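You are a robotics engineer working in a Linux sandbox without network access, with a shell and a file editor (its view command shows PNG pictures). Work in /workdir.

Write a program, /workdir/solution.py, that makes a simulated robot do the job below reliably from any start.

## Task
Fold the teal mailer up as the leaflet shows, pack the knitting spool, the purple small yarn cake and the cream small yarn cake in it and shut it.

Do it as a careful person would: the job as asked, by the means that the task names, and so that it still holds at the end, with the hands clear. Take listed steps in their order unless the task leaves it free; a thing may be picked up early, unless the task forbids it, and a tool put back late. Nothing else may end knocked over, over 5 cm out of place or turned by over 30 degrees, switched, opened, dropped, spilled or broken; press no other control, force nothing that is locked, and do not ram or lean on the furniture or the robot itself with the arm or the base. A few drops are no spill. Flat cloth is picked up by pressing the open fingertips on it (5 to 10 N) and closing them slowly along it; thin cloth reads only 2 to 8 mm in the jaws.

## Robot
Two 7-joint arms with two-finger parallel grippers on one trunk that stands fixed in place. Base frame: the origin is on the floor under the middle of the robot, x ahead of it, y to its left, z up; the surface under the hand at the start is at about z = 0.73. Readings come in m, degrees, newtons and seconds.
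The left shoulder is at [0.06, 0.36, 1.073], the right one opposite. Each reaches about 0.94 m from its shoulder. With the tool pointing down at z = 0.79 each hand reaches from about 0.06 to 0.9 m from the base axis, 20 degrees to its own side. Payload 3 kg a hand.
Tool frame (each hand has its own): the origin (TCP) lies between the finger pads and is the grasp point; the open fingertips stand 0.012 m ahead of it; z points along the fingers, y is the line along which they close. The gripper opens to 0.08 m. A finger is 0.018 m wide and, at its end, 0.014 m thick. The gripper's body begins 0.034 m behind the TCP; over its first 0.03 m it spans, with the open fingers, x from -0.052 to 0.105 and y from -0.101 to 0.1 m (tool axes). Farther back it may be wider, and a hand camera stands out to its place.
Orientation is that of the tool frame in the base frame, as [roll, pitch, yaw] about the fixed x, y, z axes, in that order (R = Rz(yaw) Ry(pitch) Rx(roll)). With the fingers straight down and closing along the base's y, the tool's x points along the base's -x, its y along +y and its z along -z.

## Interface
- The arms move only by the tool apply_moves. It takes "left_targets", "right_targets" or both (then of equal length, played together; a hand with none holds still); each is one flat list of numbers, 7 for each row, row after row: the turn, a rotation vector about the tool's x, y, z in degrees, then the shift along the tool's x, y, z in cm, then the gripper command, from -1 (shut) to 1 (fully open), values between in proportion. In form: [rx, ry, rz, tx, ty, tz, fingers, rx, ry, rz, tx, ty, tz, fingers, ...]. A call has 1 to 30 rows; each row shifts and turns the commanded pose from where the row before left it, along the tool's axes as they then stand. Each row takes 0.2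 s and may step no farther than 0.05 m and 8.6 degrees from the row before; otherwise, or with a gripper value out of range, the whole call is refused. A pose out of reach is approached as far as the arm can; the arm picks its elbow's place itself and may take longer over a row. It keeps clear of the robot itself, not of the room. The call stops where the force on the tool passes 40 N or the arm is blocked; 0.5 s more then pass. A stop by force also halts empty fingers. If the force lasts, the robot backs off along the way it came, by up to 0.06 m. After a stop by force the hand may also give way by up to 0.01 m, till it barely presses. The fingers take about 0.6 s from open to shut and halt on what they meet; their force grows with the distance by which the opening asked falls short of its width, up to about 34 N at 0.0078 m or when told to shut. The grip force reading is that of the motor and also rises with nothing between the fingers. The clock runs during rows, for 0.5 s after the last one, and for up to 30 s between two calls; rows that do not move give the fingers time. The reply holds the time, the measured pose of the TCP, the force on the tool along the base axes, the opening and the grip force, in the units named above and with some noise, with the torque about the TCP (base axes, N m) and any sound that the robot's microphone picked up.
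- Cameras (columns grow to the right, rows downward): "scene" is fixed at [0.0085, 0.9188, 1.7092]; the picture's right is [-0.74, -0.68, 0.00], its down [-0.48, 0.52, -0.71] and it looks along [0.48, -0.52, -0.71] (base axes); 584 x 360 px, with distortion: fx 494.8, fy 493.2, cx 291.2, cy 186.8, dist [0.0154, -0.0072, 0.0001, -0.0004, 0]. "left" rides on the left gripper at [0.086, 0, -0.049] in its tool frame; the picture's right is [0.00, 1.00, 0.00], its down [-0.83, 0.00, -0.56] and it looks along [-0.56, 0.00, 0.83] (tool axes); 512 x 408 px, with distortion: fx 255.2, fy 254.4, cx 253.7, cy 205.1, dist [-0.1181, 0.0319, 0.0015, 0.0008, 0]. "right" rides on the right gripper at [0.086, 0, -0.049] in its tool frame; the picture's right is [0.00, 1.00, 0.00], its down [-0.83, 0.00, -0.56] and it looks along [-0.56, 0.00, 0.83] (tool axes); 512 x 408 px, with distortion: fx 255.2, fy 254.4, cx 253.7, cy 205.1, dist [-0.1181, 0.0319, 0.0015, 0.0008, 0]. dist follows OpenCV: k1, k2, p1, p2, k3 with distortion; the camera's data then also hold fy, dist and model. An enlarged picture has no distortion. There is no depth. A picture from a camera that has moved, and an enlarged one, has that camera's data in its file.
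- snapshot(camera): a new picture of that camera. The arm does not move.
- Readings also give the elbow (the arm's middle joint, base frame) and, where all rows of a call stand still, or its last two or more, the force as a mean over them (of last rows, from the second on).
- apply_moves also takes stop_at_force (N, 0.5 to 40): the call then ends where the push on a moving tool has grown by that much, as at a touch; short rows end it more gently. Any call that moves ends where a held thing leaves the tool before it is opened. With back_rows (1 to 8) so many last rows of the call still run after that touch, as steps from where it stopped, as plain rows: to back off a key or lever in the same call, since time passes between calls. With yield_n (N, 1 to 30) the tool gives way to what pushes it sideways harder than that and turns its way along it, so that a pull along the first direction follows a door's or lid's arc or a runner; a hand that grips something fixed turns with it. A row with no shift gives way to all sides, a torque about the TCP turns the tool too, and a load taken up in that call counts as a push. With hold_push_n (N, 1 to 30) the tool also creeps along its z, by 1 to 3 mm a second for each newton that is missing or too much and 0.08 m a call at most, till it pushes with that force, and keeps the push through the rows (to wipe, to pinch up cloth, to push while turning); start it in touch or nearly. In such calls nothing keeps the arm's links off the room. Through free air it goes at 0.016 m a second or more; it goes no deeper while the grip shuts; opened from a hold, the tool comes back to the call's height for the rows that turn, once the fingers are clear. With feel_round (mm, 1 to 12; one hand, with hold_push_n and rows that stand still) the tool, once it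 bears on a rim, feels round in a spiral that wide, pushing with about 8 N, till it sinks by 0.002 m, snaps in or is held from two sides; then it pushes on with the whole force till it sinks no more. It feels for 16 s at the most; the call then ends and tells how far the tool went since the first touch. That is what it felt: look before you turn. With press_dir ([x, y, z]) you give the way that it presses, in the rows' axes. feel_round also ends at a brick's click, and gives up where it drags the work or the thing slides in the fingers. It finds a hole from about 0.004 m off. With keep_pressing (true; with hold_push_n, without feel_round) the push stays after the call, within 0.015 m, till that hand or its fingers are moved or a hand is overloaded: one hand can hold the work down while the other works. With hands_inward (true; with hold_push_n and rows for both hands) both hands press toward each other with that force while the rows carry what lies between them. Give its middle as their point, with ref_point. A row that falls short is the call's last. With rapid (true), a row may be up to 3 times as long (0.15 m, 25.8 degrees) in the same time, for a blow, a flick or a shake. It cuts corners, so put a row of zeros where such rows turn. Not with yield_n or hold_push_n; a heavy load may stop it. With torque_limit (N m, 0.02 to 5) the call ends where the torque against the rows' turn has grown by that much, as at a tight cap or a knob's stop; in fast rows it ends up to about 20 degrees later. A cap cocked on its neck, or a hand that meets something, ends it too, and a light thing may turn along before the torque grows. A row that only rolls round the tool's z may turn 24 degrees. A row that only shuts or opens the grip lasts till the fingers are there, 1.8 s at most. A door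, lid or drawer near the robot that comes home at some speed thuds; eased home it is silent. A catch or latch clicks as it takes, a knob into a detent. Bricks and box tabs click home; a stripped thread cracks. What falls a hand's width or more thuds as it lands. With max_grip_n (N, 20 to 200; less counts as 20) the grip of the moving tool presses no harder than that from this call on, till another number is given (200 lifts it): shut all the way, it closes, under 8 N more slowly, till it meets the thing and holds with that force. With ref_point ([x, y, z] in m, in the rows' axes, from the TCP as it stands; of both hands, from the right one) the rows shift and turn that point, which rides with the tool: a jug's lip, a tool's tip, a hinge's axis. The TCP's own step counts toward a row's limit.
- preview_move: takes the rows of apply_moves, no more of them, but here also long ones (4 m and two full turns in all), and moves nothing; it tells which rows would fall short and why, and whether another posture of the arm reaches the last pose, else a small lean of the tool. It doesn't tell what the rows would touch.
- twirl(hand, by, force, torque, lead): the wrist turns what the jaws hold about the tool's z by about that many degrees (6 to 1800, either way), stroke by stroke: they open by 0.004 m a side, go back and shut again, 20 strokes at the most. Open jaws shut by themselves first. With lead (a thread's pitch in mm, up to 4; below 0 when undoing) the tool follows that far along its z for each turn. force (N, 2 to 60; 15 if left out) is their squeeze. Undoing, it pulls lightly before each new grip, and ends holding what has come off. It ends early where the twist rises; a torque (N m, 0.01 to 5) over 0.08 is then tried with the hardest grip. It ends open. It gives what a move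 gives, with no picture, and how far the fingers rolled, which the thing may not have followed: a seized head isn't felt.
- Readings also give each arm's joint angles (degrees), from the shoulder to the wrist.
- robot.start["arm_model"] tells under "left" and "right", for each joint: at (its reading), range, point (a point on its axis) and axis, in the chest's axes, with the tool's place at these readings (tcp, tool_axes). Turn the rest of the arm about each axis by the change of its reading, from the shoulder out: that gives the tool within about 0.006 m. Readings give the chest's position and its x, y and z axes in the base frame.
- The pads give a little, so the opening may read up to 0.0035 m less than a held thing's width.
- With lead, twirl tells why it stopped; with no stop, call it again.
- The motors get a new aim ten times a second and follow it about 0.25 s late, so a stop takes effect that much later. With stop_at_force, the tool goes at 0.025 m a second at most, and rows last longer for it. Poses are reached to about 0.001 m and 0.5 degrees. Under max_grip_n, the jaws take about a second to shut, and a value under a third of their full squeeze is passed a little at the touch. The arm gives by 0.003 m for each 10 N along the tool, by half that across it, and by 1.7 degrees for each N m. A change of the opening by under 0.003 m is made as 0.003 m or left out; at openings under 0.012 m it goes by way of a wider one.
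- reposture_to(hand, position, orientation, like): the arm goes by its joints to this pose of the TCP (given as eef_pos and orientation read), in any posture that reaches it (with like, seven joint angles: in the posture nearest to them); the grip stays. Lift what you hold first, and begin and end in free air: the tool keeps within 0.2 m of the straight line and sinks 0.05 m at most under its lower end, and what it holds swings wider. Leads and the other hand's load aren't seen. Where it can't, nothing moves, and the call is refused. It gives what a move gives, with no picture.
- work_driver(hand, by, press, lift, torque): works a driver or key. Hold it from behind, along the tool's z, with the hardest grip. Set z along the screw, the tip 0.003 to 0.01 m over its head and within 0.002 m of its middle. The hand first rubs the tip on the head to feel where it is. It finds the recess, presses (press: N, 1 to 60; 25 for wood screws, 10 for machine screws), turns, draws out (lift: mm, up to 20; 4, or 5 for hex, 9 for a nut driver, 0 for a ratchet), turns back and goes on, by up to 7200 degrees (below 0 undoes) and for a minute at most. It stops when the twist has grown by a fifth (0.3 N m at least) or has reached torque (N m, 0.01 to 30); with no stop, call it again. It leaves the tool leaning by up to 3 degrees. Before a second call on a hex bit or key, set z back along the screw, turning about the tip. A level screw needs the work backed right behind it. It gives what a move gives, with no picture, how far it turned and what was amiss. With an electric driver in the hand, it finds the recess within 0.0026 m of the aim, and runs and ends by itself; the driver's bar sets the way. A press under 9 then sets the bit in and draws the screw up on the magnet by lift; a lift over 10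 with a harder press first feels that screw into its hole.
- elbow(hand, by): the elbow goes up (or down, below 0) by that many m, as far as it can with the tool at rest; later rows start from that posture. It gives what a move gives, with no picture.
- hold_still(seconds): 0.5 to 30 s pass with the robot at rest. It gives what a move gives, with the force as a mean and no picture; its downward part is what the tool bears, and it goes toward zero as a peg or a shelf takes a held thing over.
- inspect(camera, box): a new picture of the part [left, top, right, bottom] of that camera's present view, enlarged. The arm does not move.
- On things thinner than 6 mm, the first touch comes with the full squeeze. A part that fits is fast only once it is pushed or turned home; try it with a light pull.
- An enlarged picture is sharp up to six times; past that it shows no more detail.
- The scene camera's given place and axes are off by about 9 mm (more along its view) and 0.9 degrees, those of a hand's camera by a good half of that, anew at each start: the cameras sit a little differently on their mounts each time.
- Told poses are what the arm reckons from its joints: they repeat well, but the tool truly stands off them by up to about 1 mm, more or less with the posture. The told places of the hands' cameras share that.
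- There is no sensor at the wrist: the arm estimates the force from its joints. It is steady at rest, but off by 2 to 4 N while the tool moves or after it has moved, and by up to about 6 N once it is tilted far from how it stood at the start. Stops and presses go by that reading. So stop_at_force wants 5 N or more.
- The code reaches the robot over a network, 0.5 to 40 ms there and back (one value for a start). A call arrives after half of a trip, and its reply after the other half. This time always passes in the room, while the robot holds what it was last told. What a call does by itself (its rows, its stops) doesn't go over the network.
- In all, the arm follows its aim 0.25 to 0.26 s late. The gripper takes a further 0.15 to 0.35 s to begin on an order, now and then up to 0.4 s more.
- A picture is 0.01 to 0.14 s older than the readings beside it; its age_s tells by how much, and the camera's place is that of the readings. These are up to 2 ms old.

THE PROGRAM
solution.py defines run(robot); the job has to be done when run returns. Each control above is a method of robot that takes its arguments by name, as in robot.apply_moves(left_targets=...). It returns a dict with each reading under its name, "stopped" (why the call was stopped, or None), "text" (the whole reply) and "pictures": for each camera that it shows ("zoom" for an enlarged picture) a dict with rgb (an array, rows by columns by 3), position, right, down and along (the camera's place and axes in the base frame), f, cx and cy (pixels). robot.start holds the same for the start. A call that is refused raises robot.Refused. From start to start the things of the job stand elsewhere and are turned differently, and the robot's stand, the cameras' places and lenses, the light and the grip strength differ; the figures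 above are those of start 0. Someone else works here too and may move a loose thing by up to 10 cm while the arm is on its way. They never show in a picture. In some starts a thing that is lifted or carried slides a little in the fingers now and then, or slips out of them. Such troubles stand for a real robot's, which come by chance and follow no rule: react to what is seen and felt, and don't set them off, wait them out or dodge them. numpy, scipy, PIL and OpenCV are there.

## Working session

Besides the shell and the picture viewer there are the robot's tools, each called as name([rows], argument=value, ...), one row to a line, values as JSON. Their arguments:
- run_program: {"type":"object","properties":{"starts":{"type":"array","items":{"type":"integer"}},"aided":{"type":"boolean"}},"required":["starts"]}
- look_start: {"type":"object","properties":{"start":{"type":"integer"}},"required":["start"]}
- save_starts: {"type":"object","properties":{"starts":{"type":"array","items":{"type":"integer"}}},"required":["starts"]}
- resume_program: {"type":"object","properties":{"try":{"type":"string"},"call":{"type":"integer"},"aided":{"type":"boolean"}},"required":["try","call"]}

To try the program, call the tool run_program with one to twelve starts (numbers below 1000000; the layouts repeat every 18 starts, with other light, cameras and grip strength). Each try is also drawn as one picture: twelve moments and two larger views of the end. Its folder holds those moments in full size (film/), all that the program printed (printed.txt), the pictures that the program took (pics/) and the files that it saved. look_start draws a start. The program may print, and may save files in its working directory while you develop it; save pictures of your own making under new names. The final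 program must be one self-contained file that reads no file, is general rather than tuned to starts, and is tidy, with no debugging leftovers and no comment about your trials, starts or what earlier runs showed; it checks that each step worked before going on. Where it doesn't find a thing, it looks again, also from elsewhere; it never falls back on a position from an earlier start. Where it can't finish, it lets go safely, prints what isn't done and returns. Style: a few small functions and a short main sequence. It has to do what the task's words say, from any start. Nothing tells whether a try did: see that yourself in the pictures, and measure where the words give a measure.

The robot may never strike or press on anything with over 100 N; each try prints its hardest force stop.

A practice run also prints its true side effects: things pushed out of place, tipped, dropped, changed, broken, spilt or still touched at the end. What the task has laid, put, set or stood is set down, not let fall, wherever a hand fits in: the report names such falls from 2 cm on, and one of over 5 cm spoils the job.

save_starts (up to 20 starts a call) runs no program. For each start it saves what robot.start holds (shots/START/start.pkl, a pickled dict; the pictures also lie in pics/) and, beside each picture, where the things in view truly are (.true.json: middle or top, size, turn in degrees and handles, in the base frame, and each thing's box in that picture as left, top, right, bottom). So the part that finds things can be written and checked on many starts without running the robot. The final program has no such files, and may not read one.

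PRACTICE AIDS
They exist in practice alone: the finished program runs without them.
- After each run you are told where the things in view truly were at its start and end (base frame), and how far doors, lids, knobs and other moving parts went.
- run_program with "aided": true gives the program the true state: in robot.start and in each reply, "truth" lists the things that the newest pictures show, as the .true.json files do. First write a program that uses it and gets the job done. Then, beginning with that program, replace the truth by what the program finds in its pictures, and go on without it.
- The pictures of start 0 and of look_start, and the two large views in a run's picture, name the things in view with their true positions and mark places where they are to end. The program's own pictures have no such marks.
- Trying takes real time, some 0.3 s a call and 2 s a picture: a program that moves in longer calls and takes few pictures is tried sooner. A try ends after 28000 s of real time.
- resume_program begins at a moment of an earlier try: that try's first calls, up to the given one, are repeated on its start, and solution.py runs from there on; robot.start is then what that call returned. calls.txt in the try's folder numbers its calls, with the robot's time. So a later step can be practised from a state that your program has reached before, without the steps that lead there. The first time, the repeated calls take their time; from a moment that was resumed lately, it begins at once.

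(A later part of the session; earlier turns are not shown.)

```bash
cd /workdir; cat dev/ops.py
```

```text
def drag(rig, box, centre, yaw):
    R, spot = attitude(180), (-120, 0)
    hold_down(rig, box, 'left', spot, R, newtons=10)
    z = box.local(rig.aim['left'][0])[2] - TIP
    start, goal = np.append(box.centre[:2], box.yaw), np.append(centre, yaw)
    way = []
    for x, y, turn in np.linspace(start, goal, int(abs(goal - start)[2] / 4) + 2):
        box.centre[:2], box.yaw = (x, y), turn
        way.append(box.at([*spot, z], R, 80))
    rig.move(left=way, step=12)
    let_go(rig, 'left')


def hold_down(rig, box, hand, spot, R, tool=(0, 0, TIP), newtons=20.0, width=80):
    rig.move(**{hand: [box.at([*spot, 110], R, width, tool), box.at([*spot, 16], R, width, tool)]})
    rig.move(step=4, **{hand: box.at([*spot, 8], R, width, tool)})
    free = rig.force(hand)[2]
    rig.move(step=3, **{hand: box.at([*spot, -1], R, width, tool)})
    rig.press(hand, newtons, free)


def let_go(rig, hand, height=130):
    rig.move(step=4, **{hand: rig.shifted(hand, (0, 0, 14))})
    rig.move(**{hand: rig.shifted(hand, (0, 0, height))})


class Flap:
    """A panel that lies flat and turns up about a crease, worked by the outer face of one finger."""

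    def __init__(self, box, hand, hinge, out, length, camera, width):
        self.box, self.hand, self.length, self.width = box, hand, length, width
        self.hinge, self.out, self.R = np.array([*hinge, 1.3]), np.append(cs(out), 0), attitude(camera)
        self.tool = (0, -np.sign(self.R[:, 1] @ self.out) * (width / 2 + 14), TIP)

    def at(self, ahead, up):
        return self.box.at(self.hinge + ahead * self.out + [0, 0, up], self.R, self.width, self.tool)

    def arc(self, angle, squeeze=0.0, below=0.0):
        c, s = cs(angle)
        if angle > 90:
            return self.at((self.length - below) * c + 1.3 * s - squeeze, (self.length - below) * s - 1.3 * c)
        return self.at((self.length - squeeze) * c + 1.3 * s, (self.length - squeeze) * s - 1.3 * c - below)


def prise(rig, flap, angle, squeeze, curl=0.0):
    """Lift a flat panel by the friction of a finger on its edge."""
    hand, length = flap.hand, flap.length
    rig.move(**{hand: flap.at(length + 8, 110)})
    rig.move(**{hand: flap.at(length + 8, 6)})
    rig.move(step=3, **{hand: [flap.at(length + 4, -2.3), flap.at(length - squeeze, -2.3)]})
    steps = np.linspace(0, angle, int(np.radians(angle) * length / 5) + 2)[1:]
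    rig.move(step=8, **{hand: [flap.arc(a, squeeze + curl * a / angle) for a in steps]})
    log('prised')
    rig.move(step=8, **{hand: [flap.arc(angle - 8, -2), flap.arc(angle - 15, -10), flap.arc(angle / 3, -20)]})
    log('released')


def fold_over(rig, flap, start, angle, seconds):
    hand = flap.hand
    rig.move(**{hand: flap.arc(start, -14, 9)})
    steps = np.linspace(start, angle, int((angle - start) / 7) + 2)
    rig.move(step=40, **{hand: [flap.arc(a, 1.5, 9) for a in steps]})
    if seconds:
        rig.wait(seconds)
    log('over')
    rig.move(step=40, **{hand: [flap.arc(a, -3, 9) for a in np.arange(angle - 8, 0.4 * angle, -10)]})
    log('released')


def front_wall(rig, box):
    hold_down(rig, box, 'left', (-30, 35), attitude(-90, 40, 90), (-8, 0, TIP))
    log('held', True)
    flap = Flap(box, 'right', (38, -56.5), -90, 54.5, 0, 80)
    prise(rig, flap, 70, 6.5)
    fold_over(rig, flap, 28, 150, 6)
    rig.move(right=[flap.at(45, 45), flap.at(80, 150)])
    let_go(rig, 'left')


def prise_lid(rig, box):
    rig.move(left=box.at([-10, 278, 150], attitude(180), 0))
    hold_down(rig, box, 'right', (15, 82), attitude(60, 32, -120), (-8, 0, TIP), width=45)
    log('held', True)
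    flap = Flap(box, 'left', (-10, 111.5), 90, 158.5, 180, 0)
    prise(rig, flap, 38, 5.5, 2)
    let_go(rig, 'right')


def raise_lid(rig, box):
    hold_down(rig, box, 'right', (180, 0), attitude(0, 15, 0), (3, 0, TIP))
    log('held', True)
    flap = Flap(box, 'left', (25, 56.5), 90, 213.5, 180, 0)
    tip = np.array([55, 0]) + 158.5 * cs(box.angles['lid'])
    start = np.degrees(np.arctan2(tip[1], tip[0]))
    rig.move(step=15, left=[flap.arc(start, -20, 12)])
    rig.move(step=4, left=[flap.arc(start, 8, 12)])
    log('touch')
    rig.move(step=20, left=[flap.arc(a, np.interp(a, [20, 60], [10, 7]), 12) for a in np.arange(start + 4, 113, 5)])
    log('up')
    rig.move(step=40, left=[flap.arc(a, -3, 12) for a in range(104, 43, -8)] + [flap.arc(42, -45)])
    log('released')


def back_wall(rig, box, angle=143):
    def way(v, z, lean): return box.at([0, v, z], attitude(90, lean, 90), 0, (-8, 0, TIP))
    rig.move(left=[way(265, 140, -5), way(240, 70, 8), way(190, 50, 22), way(140, 44, 30)])
    arc = [way(56.5 + 46 * c + 1.3 * s - 1.5, 1.3 + 46 * s - 1.3 * c, 30) for a in np.linspace(80, angle, 11) for c, s in [cs(a)]]
    rig.move(left=arc, step=12)
    log('over')
    let_go(rig, 'right', 80)

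    def under(a, r=128): c, s = cs(a); return box.at([20, 13 + r * c, 35 + r * s], attitude(-90, 40, -90), 0, (-7, 0, TIP))
    rig.move(right=[box.at([170, -130, 110], attitude(-45, 10, -90), 0), under(168, 200), under(172)])
    rig.move(right=[under(a) for a in range(164, 99, -8)], step=25)
    rig.wait(2)
    log('lid over', True)
    rig.move(left=arc[::-1] + [way(100, 48, 30), way(190, 60, 20)], step=12)
    rig.move(right=box.at([150, -150, 180], attitude(-90), 80), left=way(230, 230, -5))
    log('end', True)


def side_hand(s):
    return 'right' if s > 0 else 'left'


def grip(rig, hand, way, press=4.0):
    """Shut on a standing wall and press it onto the table."""
    p, R, _ = way
    rig.move(**{hand: way})
    rig.move(**{hand: [(p, R, 0)] * 4})
    rig.move(step=2, **{hand: rig.shifted(hand, (0, 0, -press))})


def ungrip(rig, hand, press=4.0, width=40, height=60):
    rig.move(step=2, **{hand: rig.shifted(hand, (0, 0, press - 0.5))})
    rig.move(**{hand: [rig.shifted(hand, width=width)] * 4})
    rig.move(**{hand: rig.shifted(hand, (0, 0, height))})


def hold_front(rig, box, s):
    hand, out = side_hand(s), 90 - 90 * s
    R = attitude(out, 30, out)
    rig.move(**{hand: [box.at([s * 66, -90, 130], R, 50), box.at([s * 56, -60, 75], R, 50)]})
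    grip(rig, hand, box.at([s * 56, -56.5, 35], R, 50))


def carry(rig, box, s, centre, yaw):
    """Slide the mailer by the front wall, which the hand on side s holds."""
    hand = side_hand(s)
    rig.move(step=2, **{hand: rig.shifted(hand, (0, 0, 4))})
    p, R, w = rig.aim[hand]
    spot, R = box.local(p), rot('z', -box.yaw) @ R
    start, goal, way = np.append(box.centre[:2], box.yaw), np.append(centre, yaw), []
    for x, y, turn in np.linspace(start, goal, int(abs(goal - start)[2] / 6) + 2):
        box.centre[:2], box.yaw = (x, y), turn
        way.append(box.at(spot, R, w, (0, 0, 0)))
    rig.move(step=20, **{hand: way})
    rig.move(step=2, **{hand: rig.shifted(hand, (0, 0, -4))})


def back_ear(rig, box, s, angle=140):
    hand = side_hand(s)

    def way(a, gap=0.0, z=30.0, r=38.0):
        heading = 90 - s * (90 + min(a, 90))
        c, n = cs(a)
        corner = np.clip((a - 90) / 10, 0, 1)
        point = [s * (90 + r * c + (1.3 + gap) * n), 56.5 - r * n + (1.3 + gap) * c, z]
        return box.at(point, attitude(heading, 30, heading), 80, (-7 * corner, s * 54, TIP))
    rig.move(**{hand: [way(0, 15, 150, 90), way(0, 15, 32, 70), way(0, 15)]})
    rig.move(step=15, **{hand: [way(a) for a in np.linspace(0, angle, 15)]})
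    rig.wait(2)
    log('ear over')
    rig.move(step=15, **{hand: [way(a) for a in np.arange(angle - 10, 89, -10)] + [way(90, 25), way(90, 25, 75)]})
    log('ear released')


def front_ear(rig, box, s, angle=140):
    hand = side_hand(s)

    def way(a, gap=0.0, z=28.0, r=38.0):
        c, n = cs(a)
        off = 1.3 + gap + 7 * abs(n) + 8.6 * abs(c)
        point = [s * (90 + r * c + off * n), -56.5 + r * n - off * c, z]
        return box.at(point, attitude(-90), 80, (0, s * 47, TIP))
    rig.move(**{hand: [way(0, 20, 80), way(0, 20)]})
    rig.move(step=15, **{hand: [way(a) for a in np.linspace(0, angle, 15)]})
    rig.wait(2)
    log('ear over')
    rig.move(step=15, **{hand: [way(a) for a in np.arange(angle - 10, 89, -10)] + [way(90, 25), way(90, 25, 75)]})
    log('ear released')


def rolled(box, way, s, angle, lift):
    """The holder's way point with the mailer's side s tipped up about the opposite crease."""
    p, R, w = way
    spin = rot('z', box.yaw) @ rot('y', -s * angle) @ rot('z', -box.yaw)
    pivot = box.world([-s * 93.4, 0, 0])
    return pivot + spin @ (p - pivot) + [0, 0, lift / 1000], spin @ R, w


def raise_side(rig, box, s):
    hand, holder = side_hand(s), side_hand(-s)
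    flap, held = Flap(box, hand, (s * 93.4, 0), 90 - 90 * s, 114.3, -90, 40), rig.aim[holder]
    rig.move(**{hand: flap.at(130, 90), holder: rolled(box, held, s, 4, 4)})
    rig.move(**{hand: flap.at(124, 5)})
    log('tipped')
    rig.move(step=3, **{hand: [flap.at(118, 3), flap.at(110, 3)]})
    log('touch')
    rig.move(step=2, turn=1, **{hand: flap.arc(10, 5, 17), holder: held})
    log('down')
    rig.move(step=15, **{hand: [flap.arc(a, np.interp(a, [10, 60], [5, 8]), 15) for a in np.arange(15, 96, 5)]})
    log('up')


def rolling(box, s, bend, r, lean, backing):
    """The inboard fingertip on the inner wall, r from its crease; the other finger backs the outer wall."""
    slope = 91 + bend
    clear = 14 * max(0, cs(slope + lean)[1])
    u, z = np.array([92.4, 56.2]) + 6.7 * cs(91 + bend / 2) + r * cs(slope) + (0.3 + clear) * cs(slope - 90)
    width = 40 if bend <= 90 else (94.7 + backing - u) / cs(lean)[0]
    return box.at([s * u, 0, z], attitude(-90, lean, 90 - 90 * s), width, (0, s * width / 2, TIP))


def roll_over(rig, box, s):
    hand = side_hand(s)
    keys = np.array([(15, 38, 0, 0), (45, 34, 8, 0), (70, 28, 16, 0), (90, 24, 22, 8), (110, 24, 22, 2), (130, 28, 18, 0), (155, 34, 8, 0)])
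    for k0, k1 in zip(keys, keys[1:]):
        rig.move(step=8, loose=3, **{hand: [rolling(box, s, *k) for k in np.linspace(k0, k1, 5)]})
    log('rolled')


def latch(rig, box, s):
    """Press the ridge with the palm while the jaws squeeze and ease, till the tabs click."""
    hand, R, clicks = side_hand(s), attitude(-90), rig.clicks
    free = rig.force(hand)[2] - 6
    rig.move(step=3, turn=2, loose=3, **{hand: [box.at([s * u, 0, z], R, w) for u, z, w in ((85, 20, 20), (87.5, 17, 15), (89.5, 13, 14))]})
    log('straddled')
    rig.press(hand, 26, free)
    log('pressed')
    for _ in range(4):
        if rig.clicks >= clicks + 2:
            break
        rig.move(loose=3, **{hand: [rig.shifted(hand, width=0)] * 8})
        log('shut')
        rig.move(loose=3, **{hand: [rig.shifted(hand, width=14)] * 8})
        log('eased')
        rig.press(hand, 28, free)
    rig.move(step=4, loose=3, **{hand: [rig.shifted(hand, width=24)] * 3 + [box.at([s * 90, 0, 20], R, 24)]})
    rig.move(**{hand: box.at([s * 90, 0, 90], R, 24)})
    log('off', True)


def pick(rig, centre, heading, opening, hold, height, lean):
    R = attitude(heading, lean, heading)
    def way(z, w): return np.array([*centre, TABLE + z / 1000]) - R[:, 2] * TIP / 1000, R, w
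    rig.move(right=way(height + 90, opening))
    rig.move(step=25, right=way(height, opening))
    rig.move(right=[way(height, hold)] * 6, loose=2)
    print('grip', rig.width('right'), rig.reply['right_grasp_force'])
    rig.move(step=25, loose=2, right=way(height + 110, hold))
    print('lifted', rig.width('right'), rig.reply['right_grasp_force'])


def put(rig, box, spot, wide, height, lean, turn, shove):
    R, hold = attitude(turn - 90, lean, turn - 90), rig.aim['right'][2]
    def way(du, z, w): return box.at([spot[0] + du, spot[1], z], R, w)
    rig.move(right=[box.at([u, -25, 135], R, hold) for u in (270, spot[0])] + [way(0, 90, hold)])
    rig.move(step=10, right=way(0, height, hold))
    log('down')
    rig.move(right=[way(0, height, wide + 6)] * 4)
    rig.move(step=20, right=way(0, 62, wide + 6))
    if shove:
        back = -np.sign(shove) * (wide / 2 + 14)
        rig.move(step=15, right=[way(back - np.sign(shove) * 8, 62, 0)] * 3 + [way(back - np.sign(shove) * 8, height, 0)])
        rig.move(step=5, right=[way(back + shove, height, 0), way(back + shove * 0.7, height, 0)])
        rig.move(right=way(back + shove * 0.7, 70, 0))
    rig.move(right=[box.at([u, -25, 135], R, 60) for u in (spot[0], 270)])


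class LidFlap:
    """A wing (s = 1 right, -1 left) or the tuck (s = 0) of the standing lid, and the hand that folds it."""

    def __init__(self, box, s, slope):
        c, n = cs(slope)
        along, self.normal, self.box = np.array([0, c, n]), np.array([0, -n, c]), box
        self.hand = side_hand(s)
        if s:
            self.out, self.length, self.lead = np.array([s, 0, 0]), 45.0, -7
            self.crease = np.array([s * 81.9, 57, 56.3]) + 72 * along
            c, n = cs(25)
            x, z = n * self.out - c * along, -c * self.out - n * along
        else:
            self.out, self.length, self.lead = along, 48.8, 0
            self.crease = np.array([0, 57, 56.3]) + 109.7 * along
            x, z = np.array([-1, 0, 0]), -along
        x, z = x / np.linalg.norm(x), z / np.linalg.norm(z)
        self.R = np.column_stack([x, np.cross(z, x), z])
        self.front = np.sign(self.R[:, 1] @ self.normal)

    def point(self, out, ahead):
        return self.crease + out * self.out + ahead * self.normal

    def pinch(self, angle, reach, width, push=0.0):
        spin = Rot.from_rotvec(np.cross(self.out, self.normal) * angle, degrees=True).as_matrix()
        return self.box.at(self.point(*(reach * cs(angle) - [push, 0])), spin @ self.R, width)

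    def edge(self, angle, push):
        """The end of the front finger on the flap's edge, and past a right angle its corner on the flap."""
        width, (c, s) = self.length - 4, cs(angle)
        spot = (self.length * c, self.length * s - 9) if angle < 90 else (self.length - 9) * cs(angle)
        return self.box.at(self.point(spot[0] + 1.3 * s - push, spot[1]), self.R, width, (self.lead, self.front * width / 2, TIP))

    def squeeze(self, depth, width):
        return self.box.at(self.point(-depth, width / 2 - 1.3), self.R, width, (self.lead, 0, TIP))


def crease(rig, flaps, push, depth, width, seconds):
    def go(way, **options): rig.move(loose=4, **{f.hand: way(f) for f in flaps}, **options)
    go(lambda f: f.pinch(0, 110, 40))
    go(lambda f: f.pinch(0, 20, 40), step=20)
    log('around')
    go(lambda f: [f.pinch(0, 20, 0)] * 5)
    go(lambda f: [f.pinch(a, 20, 0, push) for a in range(0, 43, 7)])
    log('bent')
    go(lambda f: [f.pinch(a, 20, 0) for a in (35, 28, 22)] + [f.pinch(22, 20, 40)] * 4 + [f.pinch(21, 65, 40)])
    log('let go')
    go(lambda f: f.edge(21, -12))
    go(lambda f: [f.edge(21, 0)] + [f.edge(a, 1 + push) for a in range(21, 118, 6)], step=6)
    log('pushed')
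    go(lambda f: [f.squeeze(d, w) for d, w in np.linspace((20, f.length - 7), (depth, width), 6)] + [f.squeeze(depth, width)] * 3)
    rig.wait(seconds)
    log('squeezed')
    go(lambda f: [f.squeeze(depth, f.length)] * 3 + [f.squeeze(15, f.length + 10), f.squeeze(-15, f.length + 10), f.squeeze(-70, f.length + 10)], step=15)
    log('done', True)


def on_lid(box, slope, reach, tilt, width, u=0.0, press=0.0):
    """The rear fingertip on the lid, which stands at `slope` from shut; the tool at `tilt` to the lid."""
    c, n = cs(slope)
    point = [u, 57 - reach * c + (1.3 - press) * n, 56.3 + reach * n + (1.3 - press) * c]
    return box.at(point, attitude(180, 90 - slope - tilt, -90), width, (0, max(width, 5.2) / 2, TIP))


def steering(box, slope, reach, tuck):
    """The upright tool astride the lid's corner, its front finger holding the tuck at that angle."""
    (c, n), beyond = cs(slope), 109.7 - reach
    width = beyond * (c + n * np.tan(np.radians(slope + 90 - tuck))) + 1.3 * (1 + n)
    return on_lid(box, slope, reach, 90 - slope, width)


def shut_lid(rig, box, slope):
    rig.move(step=15, turn=6, left=[on_lid(box, a, 72, 0, 0) for a in np.linspace(slope, 36, 13)])
    log('swung')
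    print(rig.reply['left_joint angles'] if 'left_joint angles' in rig.reply else rig.reply.keys())
    rig.move(step=6, turn=5, loose=4, left=[on_lid(box, 36, 72, 0, 14)] * 3 + [on_lid(box, 36, r, t, w) for r, t, w in ((72, 15, 22), (70, 30, 34), (66, 45, 44), (62, 54, 52))])
    log('astride')
    rig.move(step=4, loose=4, left=[steering(box, *k) for k in ((33, 60, 112), (28, 58, 113), (23, 58, 111))])
    log('23')
    rig.move(step=4, loose=4, left=[steering(box, *k) for k in ((19, 58, 104), (15, 58, 95))])
    log('15')
    rig.move(step=2, loose=4, left=[on_lid(box, a, 58, 90 - a, 62) for a in (10, 5, 0)])
    log('0')
    rig.move(step=1, loose=4, left=on_lid(box, 0, 58, 90, 62, press=4))
    rig.wait(3)
    log('pressed')
    rig.move(step=2, loose=4, left=[on_lid(box, a, 58, 90 - a, 70) for a in (0, 6)])
    log('eased')
    rig.move(step=4, loose=4, left=[on_lid(box, a, 58, 90 - a, 80) for a in (12, 20, 30, 40)])
    log('off', True)
```

```bash
cd /workdir; cat dev/see.py; cat dev/aid.py; cat dev/mk.sh
```

```text
def blank():
    """The mailer's panels: the panel that each hangs on, a point of its crease, the way it points, its outline."""
    def both(half): return half + [(-u, v) for u, v in half[::-1]]
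    panels = {'base': (None, (0, 0), 0, both([(93.4, -56.5), (93.4, 56.5)])),
              'front': ('base', (0, -56.5), -90, both([(4, -100.5), (12, -111), (90.5, -111), (90.5, -56.5)])),
              'back': ('base', (0, 56.5), 90, both([(90.5, 56.5), (90.5, 111.5)])),
              'lid': ('back', (0, 111.5), 90, both([(82, 111.5), (82, 221.2)])),
              'tuck': ('lid', (0, 221.2), 90, both([(76.8, 221.2), (76.8, 252), (71.5, 264), (58, 270)]))}
    ear = [(90, 59.5), (139, 59.5), (142, 62.5), (142, 93.5), (117, 107.3), (90, 109)]
    for s in (1, -1):
        for name, parent, crease, outline in (
                ('front ear', 'front', 90, [(u, -v) for u, v in ear]), ('back ear', 'back', 90, ear),
                ('outer', 'base', 93.4, [(93.4, -58), (148.3, -58), (148.3, 58), (93.4, 58)]),
                ('ridge', ('outer', s), 148.3, [(148.3, -53), (155, -53), (155, 53), (148.3, 53)]),
                ('inner', ('ridge', s), 155, [(155, -53), (208, -50.2), (208, 50.2), (155, 53)]),
                ('wing', 'lid', 81.9, [(81.9, 113), (99, 121.5), (114, 137.5), (127.6, 160), (127.6, 199), (81.9, 215)])):
            panels[name, s] = (parent, (s * crease, 0), 90 - 90 * s, [(s * u, v) for u, v in outline])
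    return panels


PANELS = blank()


def placed(state):
    """Each panel's place in the base frame, as a matrix on its points (u, v, w, 1) in mm."""
    frames = {}
    for name, (parent, crease, out, _) in PANELS.items():
        T = np.eye(4)
        if parent is None:
            T[:3] = np.column_stack([rot('z', state['yaw']), [state['x'], state['y'], 1000 * TABLE + 1.3]]) / 1000
        else:
            T[:3, :3] = cv2.Rodrigues(np.append(cs(out - 90), 0) * np.radians(state[name]))[0]
            T[:3, 3] = (np.eye(3) - T[:3, :3]) @ [*crease, 0]
        frames[name] = frames[parent] @ T if parent else T
    return frames


class View:
    """A picture, straightened and white-balanced, with its camera."""

    def __init__(self, picture, mount=np.zeros(6)):
        self.K = np.array([[picture['f'], 0, picture['cx']], [0, picture.get('fy', picture['f']), picture['cy']], [0, 0, 1]])
        self.told = np.array(picture['position']), np.column_stack([picture[k] for k in ('right', 'down', 'along')])
        self.remount(mount)
        rgb = cv2.undistort(np.float32(picture['rgb']), self.K, np.float64(picture.get('dist', np.zeros(5))))
        plain = rgb[(rgb.min(2) > 0.68 * rgb.max(2)) & (rgb.max(2) > 40) & (rgb.max(2) < 245)]
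        self.rgb = rgb * np.median(plain[:, 1:2] / plain, axis=0)
        r, g, b = cv2.split(cv2.GaussianBlur(self.rgb, (0, 0), 0.8))
        self.teal = np.float32((r < 0.62 * g - 1) & (b > 0.6 * g) & (b < 1.6 * g))
        self.green = self.rgb[..., 1] - self.rgb[..., 0]

    def remount(self, mount):
        place, axes = self.told
        self.place, self.axes = place + axes @ mount[:3] / 1000, axes @ cv2.Rodrigues(np.radians(mount[3:]))[0]

    def pixels(self, points):
        seen = (points - self.place) @ self.axes @ self.K.T
        return seen[..., :2] / np.maximum(seen[..., 2:], 0.01)

    def point(self, pixel, height):
        ray = self.axes @ np.linalg.solve(self.K, [*pixel, 1])
        return self.place + ray * (TABLE + height / 1000 - self.place[2]) / ray[2]

    def above(self, corner, size, height, pitch=1.0):
        """The picture laid out on a level plane: rows along x, columns along y, `pitch` mm apart."""
        x, y = (np.mgrid[:size[0]:pitch, :size[1]:pitch].T / 1000 + corner).T
        return sample(self.rgb, self.pixels(np.dstack([x, y, np.full_like(x, TABLE + height / 1000)])))

    def faces(self, frames):
        """For each panel the corners (u, v, w, 1) of the face that is turned to the camera."""
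        return {name: np.array([(u, v, 1.3 * np.sign(T[:3, 2] @ (self.place - T[:3, 3])), 1) for u, v in PANELS[name][3]])
                for name, T in frames.items()}

    def outline(self, frames):
        mask = np.zeros(self.teal.shape, np.uint8)
        for name, face in self.faces(frames).items():
            cv2.fillPoly(mask, [np.int32(16 * self.pixels(face @ frames[name][:3].T))], 1, shift=4)
        return cv2.morphologyEx(mask, cv2.MORPH_CLOSE, np.ones((3, 3), np.uint8))

    def cover(self, state):
        """How many more teal pixels than others the mailer would cover."""
        mask = self.outline(placed(state))
        return 2 * cv2.mean(self.teal, mask)[0] * cv2.countNonZero(mask) - cv2.countNonZero(mask)

    def rim(self, state, window):
        """Points of the mailer's silhouette, each with its normal and the nearest teal edge along that."""
        frames = placed(state)
        mask, rows = self.outline(frames), []
        for i, (name, face) in enumerate(self.faces(frames).items()):
            corners = self.pixels(face @ frames[name][:3].T)
            sense = np.sign(cv2.contourArea(np.float32(corners), True))
            for a, b, side in zip(face, np.roll(face, -1, 0), np.roll(corners, -1, 0) - corners):
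                n = int(min(np.linalg.norm(side), 400) / 4)
                for p in np.linspace(a, b, n + 2)[1:-1]:
                    rows.append([i, *p, *(sense * side[::-1] * [1, -1] / np.linalg.norm(side))])
        rows = np.reshape(rows, (-1, 7))
        at, normal = self.pixels(spots(frames, rows)), rows[:, 5:]
        def along(image, t): return sample(image, at[:, None] + t[..., None] * normal[:, None])
        keep = along(np.float32(1 - mask), np.array([2.0, 4.0])).min(1) > 0.9
        rows, at, normal = rows[keep], at[keep], normal[keep]
        t = np.arange(-window - 2.5, window + 3)
        teal = along(self.teal, t) > 0.5
        edge = teal[:, :-3] & teal[:, 1:-2] & ~teal[:, 2:-1] & ~teal[:, 3:]
        near = (t[1:-2] + 0.5)[np.argmin(np.abs(t[1:-2] + 0.5) + 99 * ~edge, 1)]
        green = along(self.green, near[:, None] + np.arange(-3, 2.1, 0.5))
        share = np.clip((green - green[:, -1:]) / np.maximum(green[:, :1] - green[:, -1:], 1), 0, 1)
        off = np.where(edge.any(1), near - 3.25 + 0.5 * share.sum(1), np.nan)
        return rows, at + off[:, None] * normal, off


def sample(image, pixels):
    return cv2.remap(image, *np.moveaxis(np.float32(pixels), -1, 0), cv2.INTER_LINEAR)


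def spots(frames, rows):
    return np.einsum('nij,nj->ni', np.array(list(frames.values()))[np.int32(rows[:, 0]), :3], rows[:, 1:5])


def search(views, state, free, steps=(16, 8, 4, 2)):
    """Step the free figures of the state till the mailer covers the teal in the views best."""
    def cover(s): return sum(view.cover(s) for view in views)
    best = cover(state)
    for step in steps:
        for _ in range(8):
            before = best
            for name in free:
                for sign in (1, -1):
                    trial = {**state, name: state[name] + sign * step * (0.5 if name == 'yaw' else 1)}
                    score = cover(trial)
                    if score > best + 10:
                        state, best = trial, score
            if best == before:
                break
    return state, best


def refine(views, state, free, mounts=()):
    """Fit the silhouette to the teal edges; `mounts` lists the views of each camera that is fitted as well."""
    start = np.r_[[state[name] for name in free], np.zeros(6 * len(mounts))]
    doubt = np.r_[np.full(len(free), 6.0), [5, 5, 5, 0.5, 0.5, 0.5] * len(mounts)]

    def unpack(x):
        for k, group in enumerate(mounts):
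            for view in group:
                view.remount(x[len(free) + 6 * k:][:6])
        return {**state, **dict(zip(free, x))}

    def misfit(x):
        frames = placed(unpack(x))
        return np.concatenate([(x - start) / doubt] + [
            ((view.pixels(spots(frames, rows)) - edge) * rows[:, 5:]).sum(1)[np.isfinite(off)]
            for view, (rows, edge, off) in zip(views, rims)])
    x = start
    for window in (10, 6, 3, 2):
        rims = [view.rim(unpack(x), window) for view in views]
        x = least_squares(misfit, x, loss='cauchy', f_scale=window / 4, max_nfev=8).x
    state = unpack(x)
    off = np.concatenate([view.rim(state, 2)[2] for view in views])
    return state, np.mean(np.abs(off) < 1.5), x[len(free):].reshape(-1, 6)


def locate(view):
    """The flat blank's rough place."""
    count, _, stats, middles = cv2.connectedComponentsWithStats(np.uint8(view.teal))
    if count < 2:
        raise Trouble('the mailer is not in view')
    middle = 1000 * view.point(middles[1 + np.argmax(stats[1:, 4])], 3)[:2]
    flat = dict.fromkeys(PANELS, 0.0)
    tries = [dict(flat, **dict(zip('xy', middle - 50 * cs(yaw + 90))), yaw=yaw) for yaw in range(-240, 120, 15)]
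    tries = sorted(tries, key=view.cover)[-4:]
    return max((search([view], state, ('x', 'y', 'yaw')) for state in tries), key=lambda found: found[1])[0]


def table_edge(views):
    """The x of the table's near edge: the wooden floor shows before it."""
    r, g, b = np.moveaxis(np.hstack([view.above((0.25, -0.4), (400, 900), 0, 2) for view in views]), -1, 0)
    wood = (r > 1.25 * b + 5).sum(1) / (np.sum(r > 0.7 * g + 5, 1) + 100)
    return 0.25 + 0.002 * np.argmax(np.convolve(wood, [-1] * 5 + [1] * 5, 'same')[:-6])


def disc(diameter):
    kernel = cv2.getStructuringElement(cv2.MORPH_ELLIPSE, (diameter, diameter))
    return np.float32(kernel) / kernel.sum()


def find_cake(view, colour, corner, size):
    """The middle of the yarn cake of that colour, or None. Cream yarn differs from the table by its strands."""
    image = view.above(corner, size, 28)
    r, g, b = cv2.split(cv2.GaussianBlur(image, (0, 0), 1.5))
    if colour == 'purple':
        yarn = (b > 1.35 * g + 2) & (r > g)
    else:
        light = np.log(image[..., 1] + 15)
        strands = np.abs(cv2.GaussianBlur(light, (0, 0), 0.7) - cv2.GaussianBlur(light, (0, 0), 1.8))
        strands = cv2.medianBlur(np.uint8(np.clip(1000 * strands, 0, 255)), 9)
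        yarn = (r > 0.93 * g) & (r < 1.25 * g) & (b > 0.62 * r) & (b < 1.05 * g) & (strands > 1.5 * np.median(strands[g > 8]) + 3)
    fill = cv2.filter2D(np.float32(yarn), -1, disc(57), borderType=cv2.BORDER_CONSTANT)
    score = cv2.GaussianBlur(fill - cv2.filter2D(np.float32(yarn), -1, disc(81)), (0, 0), 2)
    best = np.unravel_index(np.argmax(score), score.shape)
    DBG.append((yarn, fill[best], score[best]))
    return corner + np.array(best) / 1000 if fill[best] > 0.4 else None


def find_spool(view, corner, size):
    """The spool's middle and the way that its pegs point, or None."""
    image = view.above(corner, size, 20)
    r, g, b = cv2.split(cv2.GaussianBlur(image, (0, 0), 1))
    red = cv2.morphologyEx(np.uint8((r > 1.9 * g + 4) & (b > 0.55 * g)), cv2.MORPH_OPEN, np.uint8(disc(9) > 0))
    for contour in cv2.findContours(red, cv2.RETR_EXTERNAL, cv2.CHAIN_APPROX_NONE)[0]:
        middle, sides, angle = cv2.minAreaRect(contour[..., ::-1].copy())
        DBG.append((sides, cv2.contourArea(contour) / max(1, np.prod(sides))))
        if 64 < max(sides) < 92 and 28 < min(sides) < 48 and cv2.contourArea(contour) > 0.84 * np.prod(sides):
            angle += 90 * (sides[1] > sides[0])
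            def stripes(a):
                patch = middle + np.mgrid[41:53, -13:14].T @ [cs(a), cs(a + 90)]
                return np.abs(np.diff(np.log(sample(image[..., 2], patch[..., ::-1]) + 15), axis=0)).mean()
            DBG.append((stripes(angle), stripes(angle + 180)))
            angle = max((angle, angle + 180), key=stripes)
            return corner + (middle + 9.5 * cs(angle)) / 1000, angle
    return None
SEEN={}
np.set_printoptions(precision=1, suppress=True, linewidth=200)
def things(r):
    t=r.get('truth'); t=t['things'] if isinstance(t,dict) else t
    return {e['name']:e for e in t}
def truth(rig,box=None,cams=('scene',),tag=None,move=True):
    T={}
    for c in cams: T.update(things(rig.robot.snapshot(camera=c)))
    m=T.get('teal mailer')
    if box is None: box=Mailer(m['centre'],m['yaw'])
    if m and move:
        box.centre[:2]=m['centre'][:2]; box.yaw=m['yaw']
        for n in ('right outer wall','left outer wall'):
            ax=T.get('teal mailer '+n,{}).get('axis')
            if ax and abs(np.hypot(*ax[:2])-1)<0.01:
                a=np.degrees(np.arctan2(ax[1],ax[0]))+(90 if n[0]=='r' else -90)
                d=(a-box.yaw+180)%360-180
                if abs(d)<0.8: box.yaw+=d; break
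    A={k[12:]:e['now'] for k,e in T.items() if 'now' in e}; box.angles.update(A)
    if tag is not None:
        sh=lambda k:''.join(w[0] for w in k.split()) if k!='lid' else k
        A={k:v for k,v in A.items() if abs(v-SEEN.get(k,0))>0.9}; SEEN.update(A)
        print('>>',tag,'t',rig.reply['clock'],m and (np.round(m['centre'],4).tolist(),round(float(box.yaw if move else m['yaw']),1),m['tilt']),' '.join(f'{sh(k)}={v}' for k,v in sorted(A.items())),
              'F',*[np.round(rig.force(h)@rot('z',box.yaw),1) for h in HANDS],'w',*[round(rig.width(h),1) for h in HANDS])
    return box
def err(rig,box,h): return (1000*(rig.pos(h)-rig.aim[h][0]))@rot('z',box.yaw)
def listen(rig):
    inner=rig.robot.apply_moves
    class Tap:
        def __init__(s,r): s.r=r
        def __getattr__(s,k): return getattr(s.r,k)
        def apply_moves(s,**k):
            r=inner(**k)
            for line in r['text'].split('\n'):
                if any(w in line.lower() for w in('sound','click','thud','heard','micro')): print('   ~~',r['clock'],line[:160])
            return r
    rig.robot=Tap(rig.robot)
def insist(rig,**k):
    for _ in range(4):
        try: return rig.move(**k)
        except Trouble as e:
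            print('   !!',str(e)[:90])
            if 'left the tool' not in str(e): raise
#!/bin/sh
cd /workdir; cat dev/core.py dev/aid.py dev/ops.py "$1" > solution.py; python -m py_compile solution.py
```

```bash
cd /workdir; cat dev/r1.py; echo ------; cat dev/r2.py; echo ------; cat dev/v1.py; echo ------; cat dev/v3.py; echo ------; cat dev/dry.py; echo -----; ls runs | tail -60 | tr '\n' ' '; ls runs/045_start2 runs/040_start0
```

```text
def run(robot):
    global log
    rig=Rig(robot); listen(rig); B=truth(rig,cams=('scene','left'),tag='start')
    def log(tag,move=False): truth(rig,B,cams=('scene','left'),tag=tag,move=move)
    prise_lid(rig,B); log('set',True)
    raise_lid(rig,B)
    back_wall(rig,B)
------
import pickle
def viewpoint(target, heading, lean, distance):
    R = attitude(heading, lean, heading + 180)
    return np.asarray(target) - R @ (distance * np.array([-0.56, 0, 0.83]) + [0.086, 0, -0.049]), R, 80
def run(robot):
    rig=Rig(robot); B=truth(rig,cams=('scene','left')); D=[]
    def shot(h,tag):
        r=robot.snapshot(camera=h); t=r['truth']; t=t['things'] if isinstance(t,dict) else t
        D.append(dict(hand=h,tag=tag,pic=r['pictures'][h],truth=t,pos=rig.pos(h),att=rig.att(h))); return t
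    def go(**k):
        try: rig.move(**k)
        except Trouble as e: print('!!',str(e)[:150])
    c=B.world([0,50,0])
    go(right=viewpoint([0.63,-0.2,0.73],180,15,0.38))
    T=shot('right','tray')
    for hd in(180,90,0):
        go(left=viewpoint(c,hd,12,0.35)); shot('left','cal')
    go(left=(np.array([0.45,0.45,1.05]),attitude(90),80))
    for hd,ln in((200,5),(260,5)):
        go(right=viewpoint(c-[0.03,0.03,0],hd,ln,0.37)); shot('right','cal')
    for e in T:
        if 'cake' in e['name'] or 'spool' in e['name']:
            go(right=viewpoint(e['centre'],200,20,0.22)); shot('right','near')
    pickle.dump(D,open('views.pkl','wb'))
------
import pickle,time,sys
for f in('core','see'): exec(open(f'dev/{f}.py').read())
np.set_printoptions(precision=2,suppress=True,linewidth=200)
ALL=[]
for n in (1,2,5,8,9,14):
    D=pickle.load(open(f'runs/046_start{n}/views.pkl','rb')); t0=time.time()
    V={h:[View(d['pic']) for d in D if d['hand']==h and d['tag']=='cal'] for h in HANDS}
    s=locate(V['left'][0]); t1=time.time()
    views=V['left']+V['right']
    s,q,m=refine(views,s,('x','y','yaw'),[V['left'],V['right']])
    T={e['name']:e for d in D for e in d['truth']}
    ax=T['teal mailer right outer wall']['axis']; yaw=np.degrees(np.arctan2(ax[1],ax[0]))+90
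    print(n,'err',np.array([s['x'],s['y']])-1000*np.array(T['teal mailer']['centre'][:2]),round((s['yaw']-yaw+180)%360-180,2),'q',round(q,2),m.ravel(),round(t1-t0,1),round(time.time()-t1,1))
    print('    ',[np.array([refine([v],s,('x','y','yaw'))[0][k]-s[k] for k in('x','y','yaw')]) for v in views])
    ALL.append((views,s))
pickle.dump([[ (v.rim(s,3),np.linalg.norm(v.place-[s['x']/1000,s['y']/1000,.73])/v.K[0,0]*1000) for v in views] for views,s in ALL],open('/tmp/rims.pkl','wb'))
------
import pickle,time,sys
for f in('core','see'): exec(open(f'dev/{f}.py').read())
np.set_printoptions(precision=1,suppress=True,linewidth=200)
ims=[]
for n in (1,2,5,8,9,14):
    D=pickle.load(open(f'runs/046_start{n}/views.pkl','rb'))
    V={h:[View(d['pic']) for d in D if d['hand']==h and d['tag']=='cal'] for h in HANDS}
    T={e['name']:e for d in D for e in d['truth']}
    ax=T['teal mailer right outer wall']['axis']; yaw=np.degrees(np.arctan2(ax[1],ax[0]))+90
    s=locate(V['left'][0]); s['yaw']=yaw
    s,q,m=refine(V['left']+V['right'],s,('x','y'),[V['left'],V['right']])
    edge=table_edge(V['left']+V['right']); print(n,'q',round(q,2),'edge',edge,[round(table_edge([v]),3) for v in V['left']+V['right']])
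    cakes=np.array([e['centre'][:2] for e in D[0]['truth'] if 'cake' in e['name']]); sp=T['knitting spool']
    for d in D:
        if d['tag']=='cal': continue
        v=View(d['pic'],m[1]); corner=np.array([edge+0.01,-0.47]); size=(430,520); out=[]
        for c in('purple','cream'):
            DBG=[]; p=find_cake(v,c,corner,size)
            out+=[c[0],None if p is None else 1000*(p-cakes[np.argmin(np.linalg.norm(cakes-p,axis=1))]),'%.2f %.2f'%DBG[0][1:]]
        if d is D[0] or d is D[-1]: ims.append(cv2.resize(np.uint8(np.clip(v.above(corner,size,28)*0.8+DBG[0][0][...,None]*[0,0,150],0,255)),None,fx=.7,fy=.7))
        DBG=[]; p=find_spool(v,corner,size)
        print('   ',d['tag'],*out,'s',p and (1000*(p[0]-sp['centre'][:2]),round((p[1]-sp['yaw'])%360)),np.hstack([np.hstack(x) for x in DBG[-2:]]).round(2).tolist() if DBG else '')
cv2.imwrite('v/a.png',np.vstack([np.hstack(ims[i:i+4]) for i in(0,4,8)])[...,::-1])
------
"""Kinematics-only stand-in: reports the wrist's reach per logged stage."""
import numpy as np
from scipy.spatial.transform import Rotation as Rot
def reach(h,p,R):
    S=np.array([0.06,0.36 if h=='left' else -0.36,1.073]); d=p-0.2104*R[:,2]-S; z=d@R[:,2]; rho=np.linalg.norm(d-z*R[:,2])
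    return np.hypot(rho-0.088,z)
class Dry:
    def __init__(s):
        s.P={'left':[np.array([0.6,0.25,1.05]),np.diag([-1.,1,-1]),80],'right':[np.array([0.5,-0.25,1.0]),np.diag([-1.,1,-1]),80]}; s.t=0; s.m={}; s.start=s.reply()
    def reply(s):
        r={'clock':s.t,'stopped':None,'text':''}
        for h,(p,R,w) in s.P.items():
            r[h+'_eef_pos']=p; r[h+'_orientation']=Rot.from_matrix(R).as_euler('xyz',degrees=True); r[h+'_gripper_width']=w/1000; r[h+'_ft_force']=[0,0,0]
        return r
    def apply_moves(s,left_targets=None,right_targets=None,**k):
        for h,t in(('left',left_targets),('right',right_targets)):
            if t is None: continue
            for w in np.reshape(t,(-1,7)):
                p,R,_=s.P[h]; s.P[h]=[p+R@w[3:6]/100,R@Rot.from_rotvec(w[:3],degrees=True).as_matrix(),40*(w[6]+1)]
                s.m[h]=max(s.m.get(h,0),reach(h,*s.P[h][:2]))
        s.t+=0.5+0.2*len(left_targets or right_targets)/7; return s.reply()
    def hold_still(s,seconds): s.t+=seconds; return s.reply()
    def report(s,tag): print(tag,round(s.t),{h:round(float(v),3) for h,v in s.m.items()},'<<<<' if max(s.m.values(),default=0)>0.705 else ''); s.m={}
-----
002_start0 003_start0 004_start0 005_start0 006_start0 007_start0 008_start0 009_start0 010_start0 011_start0 012_start0 013_start13 014_start13 015_start13 016_start13 017_start13 018_start13 019_start13 020_start13 021_start0 022_start0 023_start0 024_start0 025_start2 026_start2 027_start2 028_start0 029_start0 030_start0 031_start0 032_start0 033_start0 034_start0 035_start0 036_start0 037_start0 038_start0 039_start0 040_start0 041_start0 042_start0 043_start0 044_start2 045_start2 046_start1 046_start14 046_start2 046_start5 046_start8 046_start9 runs/040_start0:
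calls.txt
film
film.png
pics
printed.txt
solution.py

runs/045_start2:
calls.txt
film
film.png
pics
printed.txt
solution.py
```

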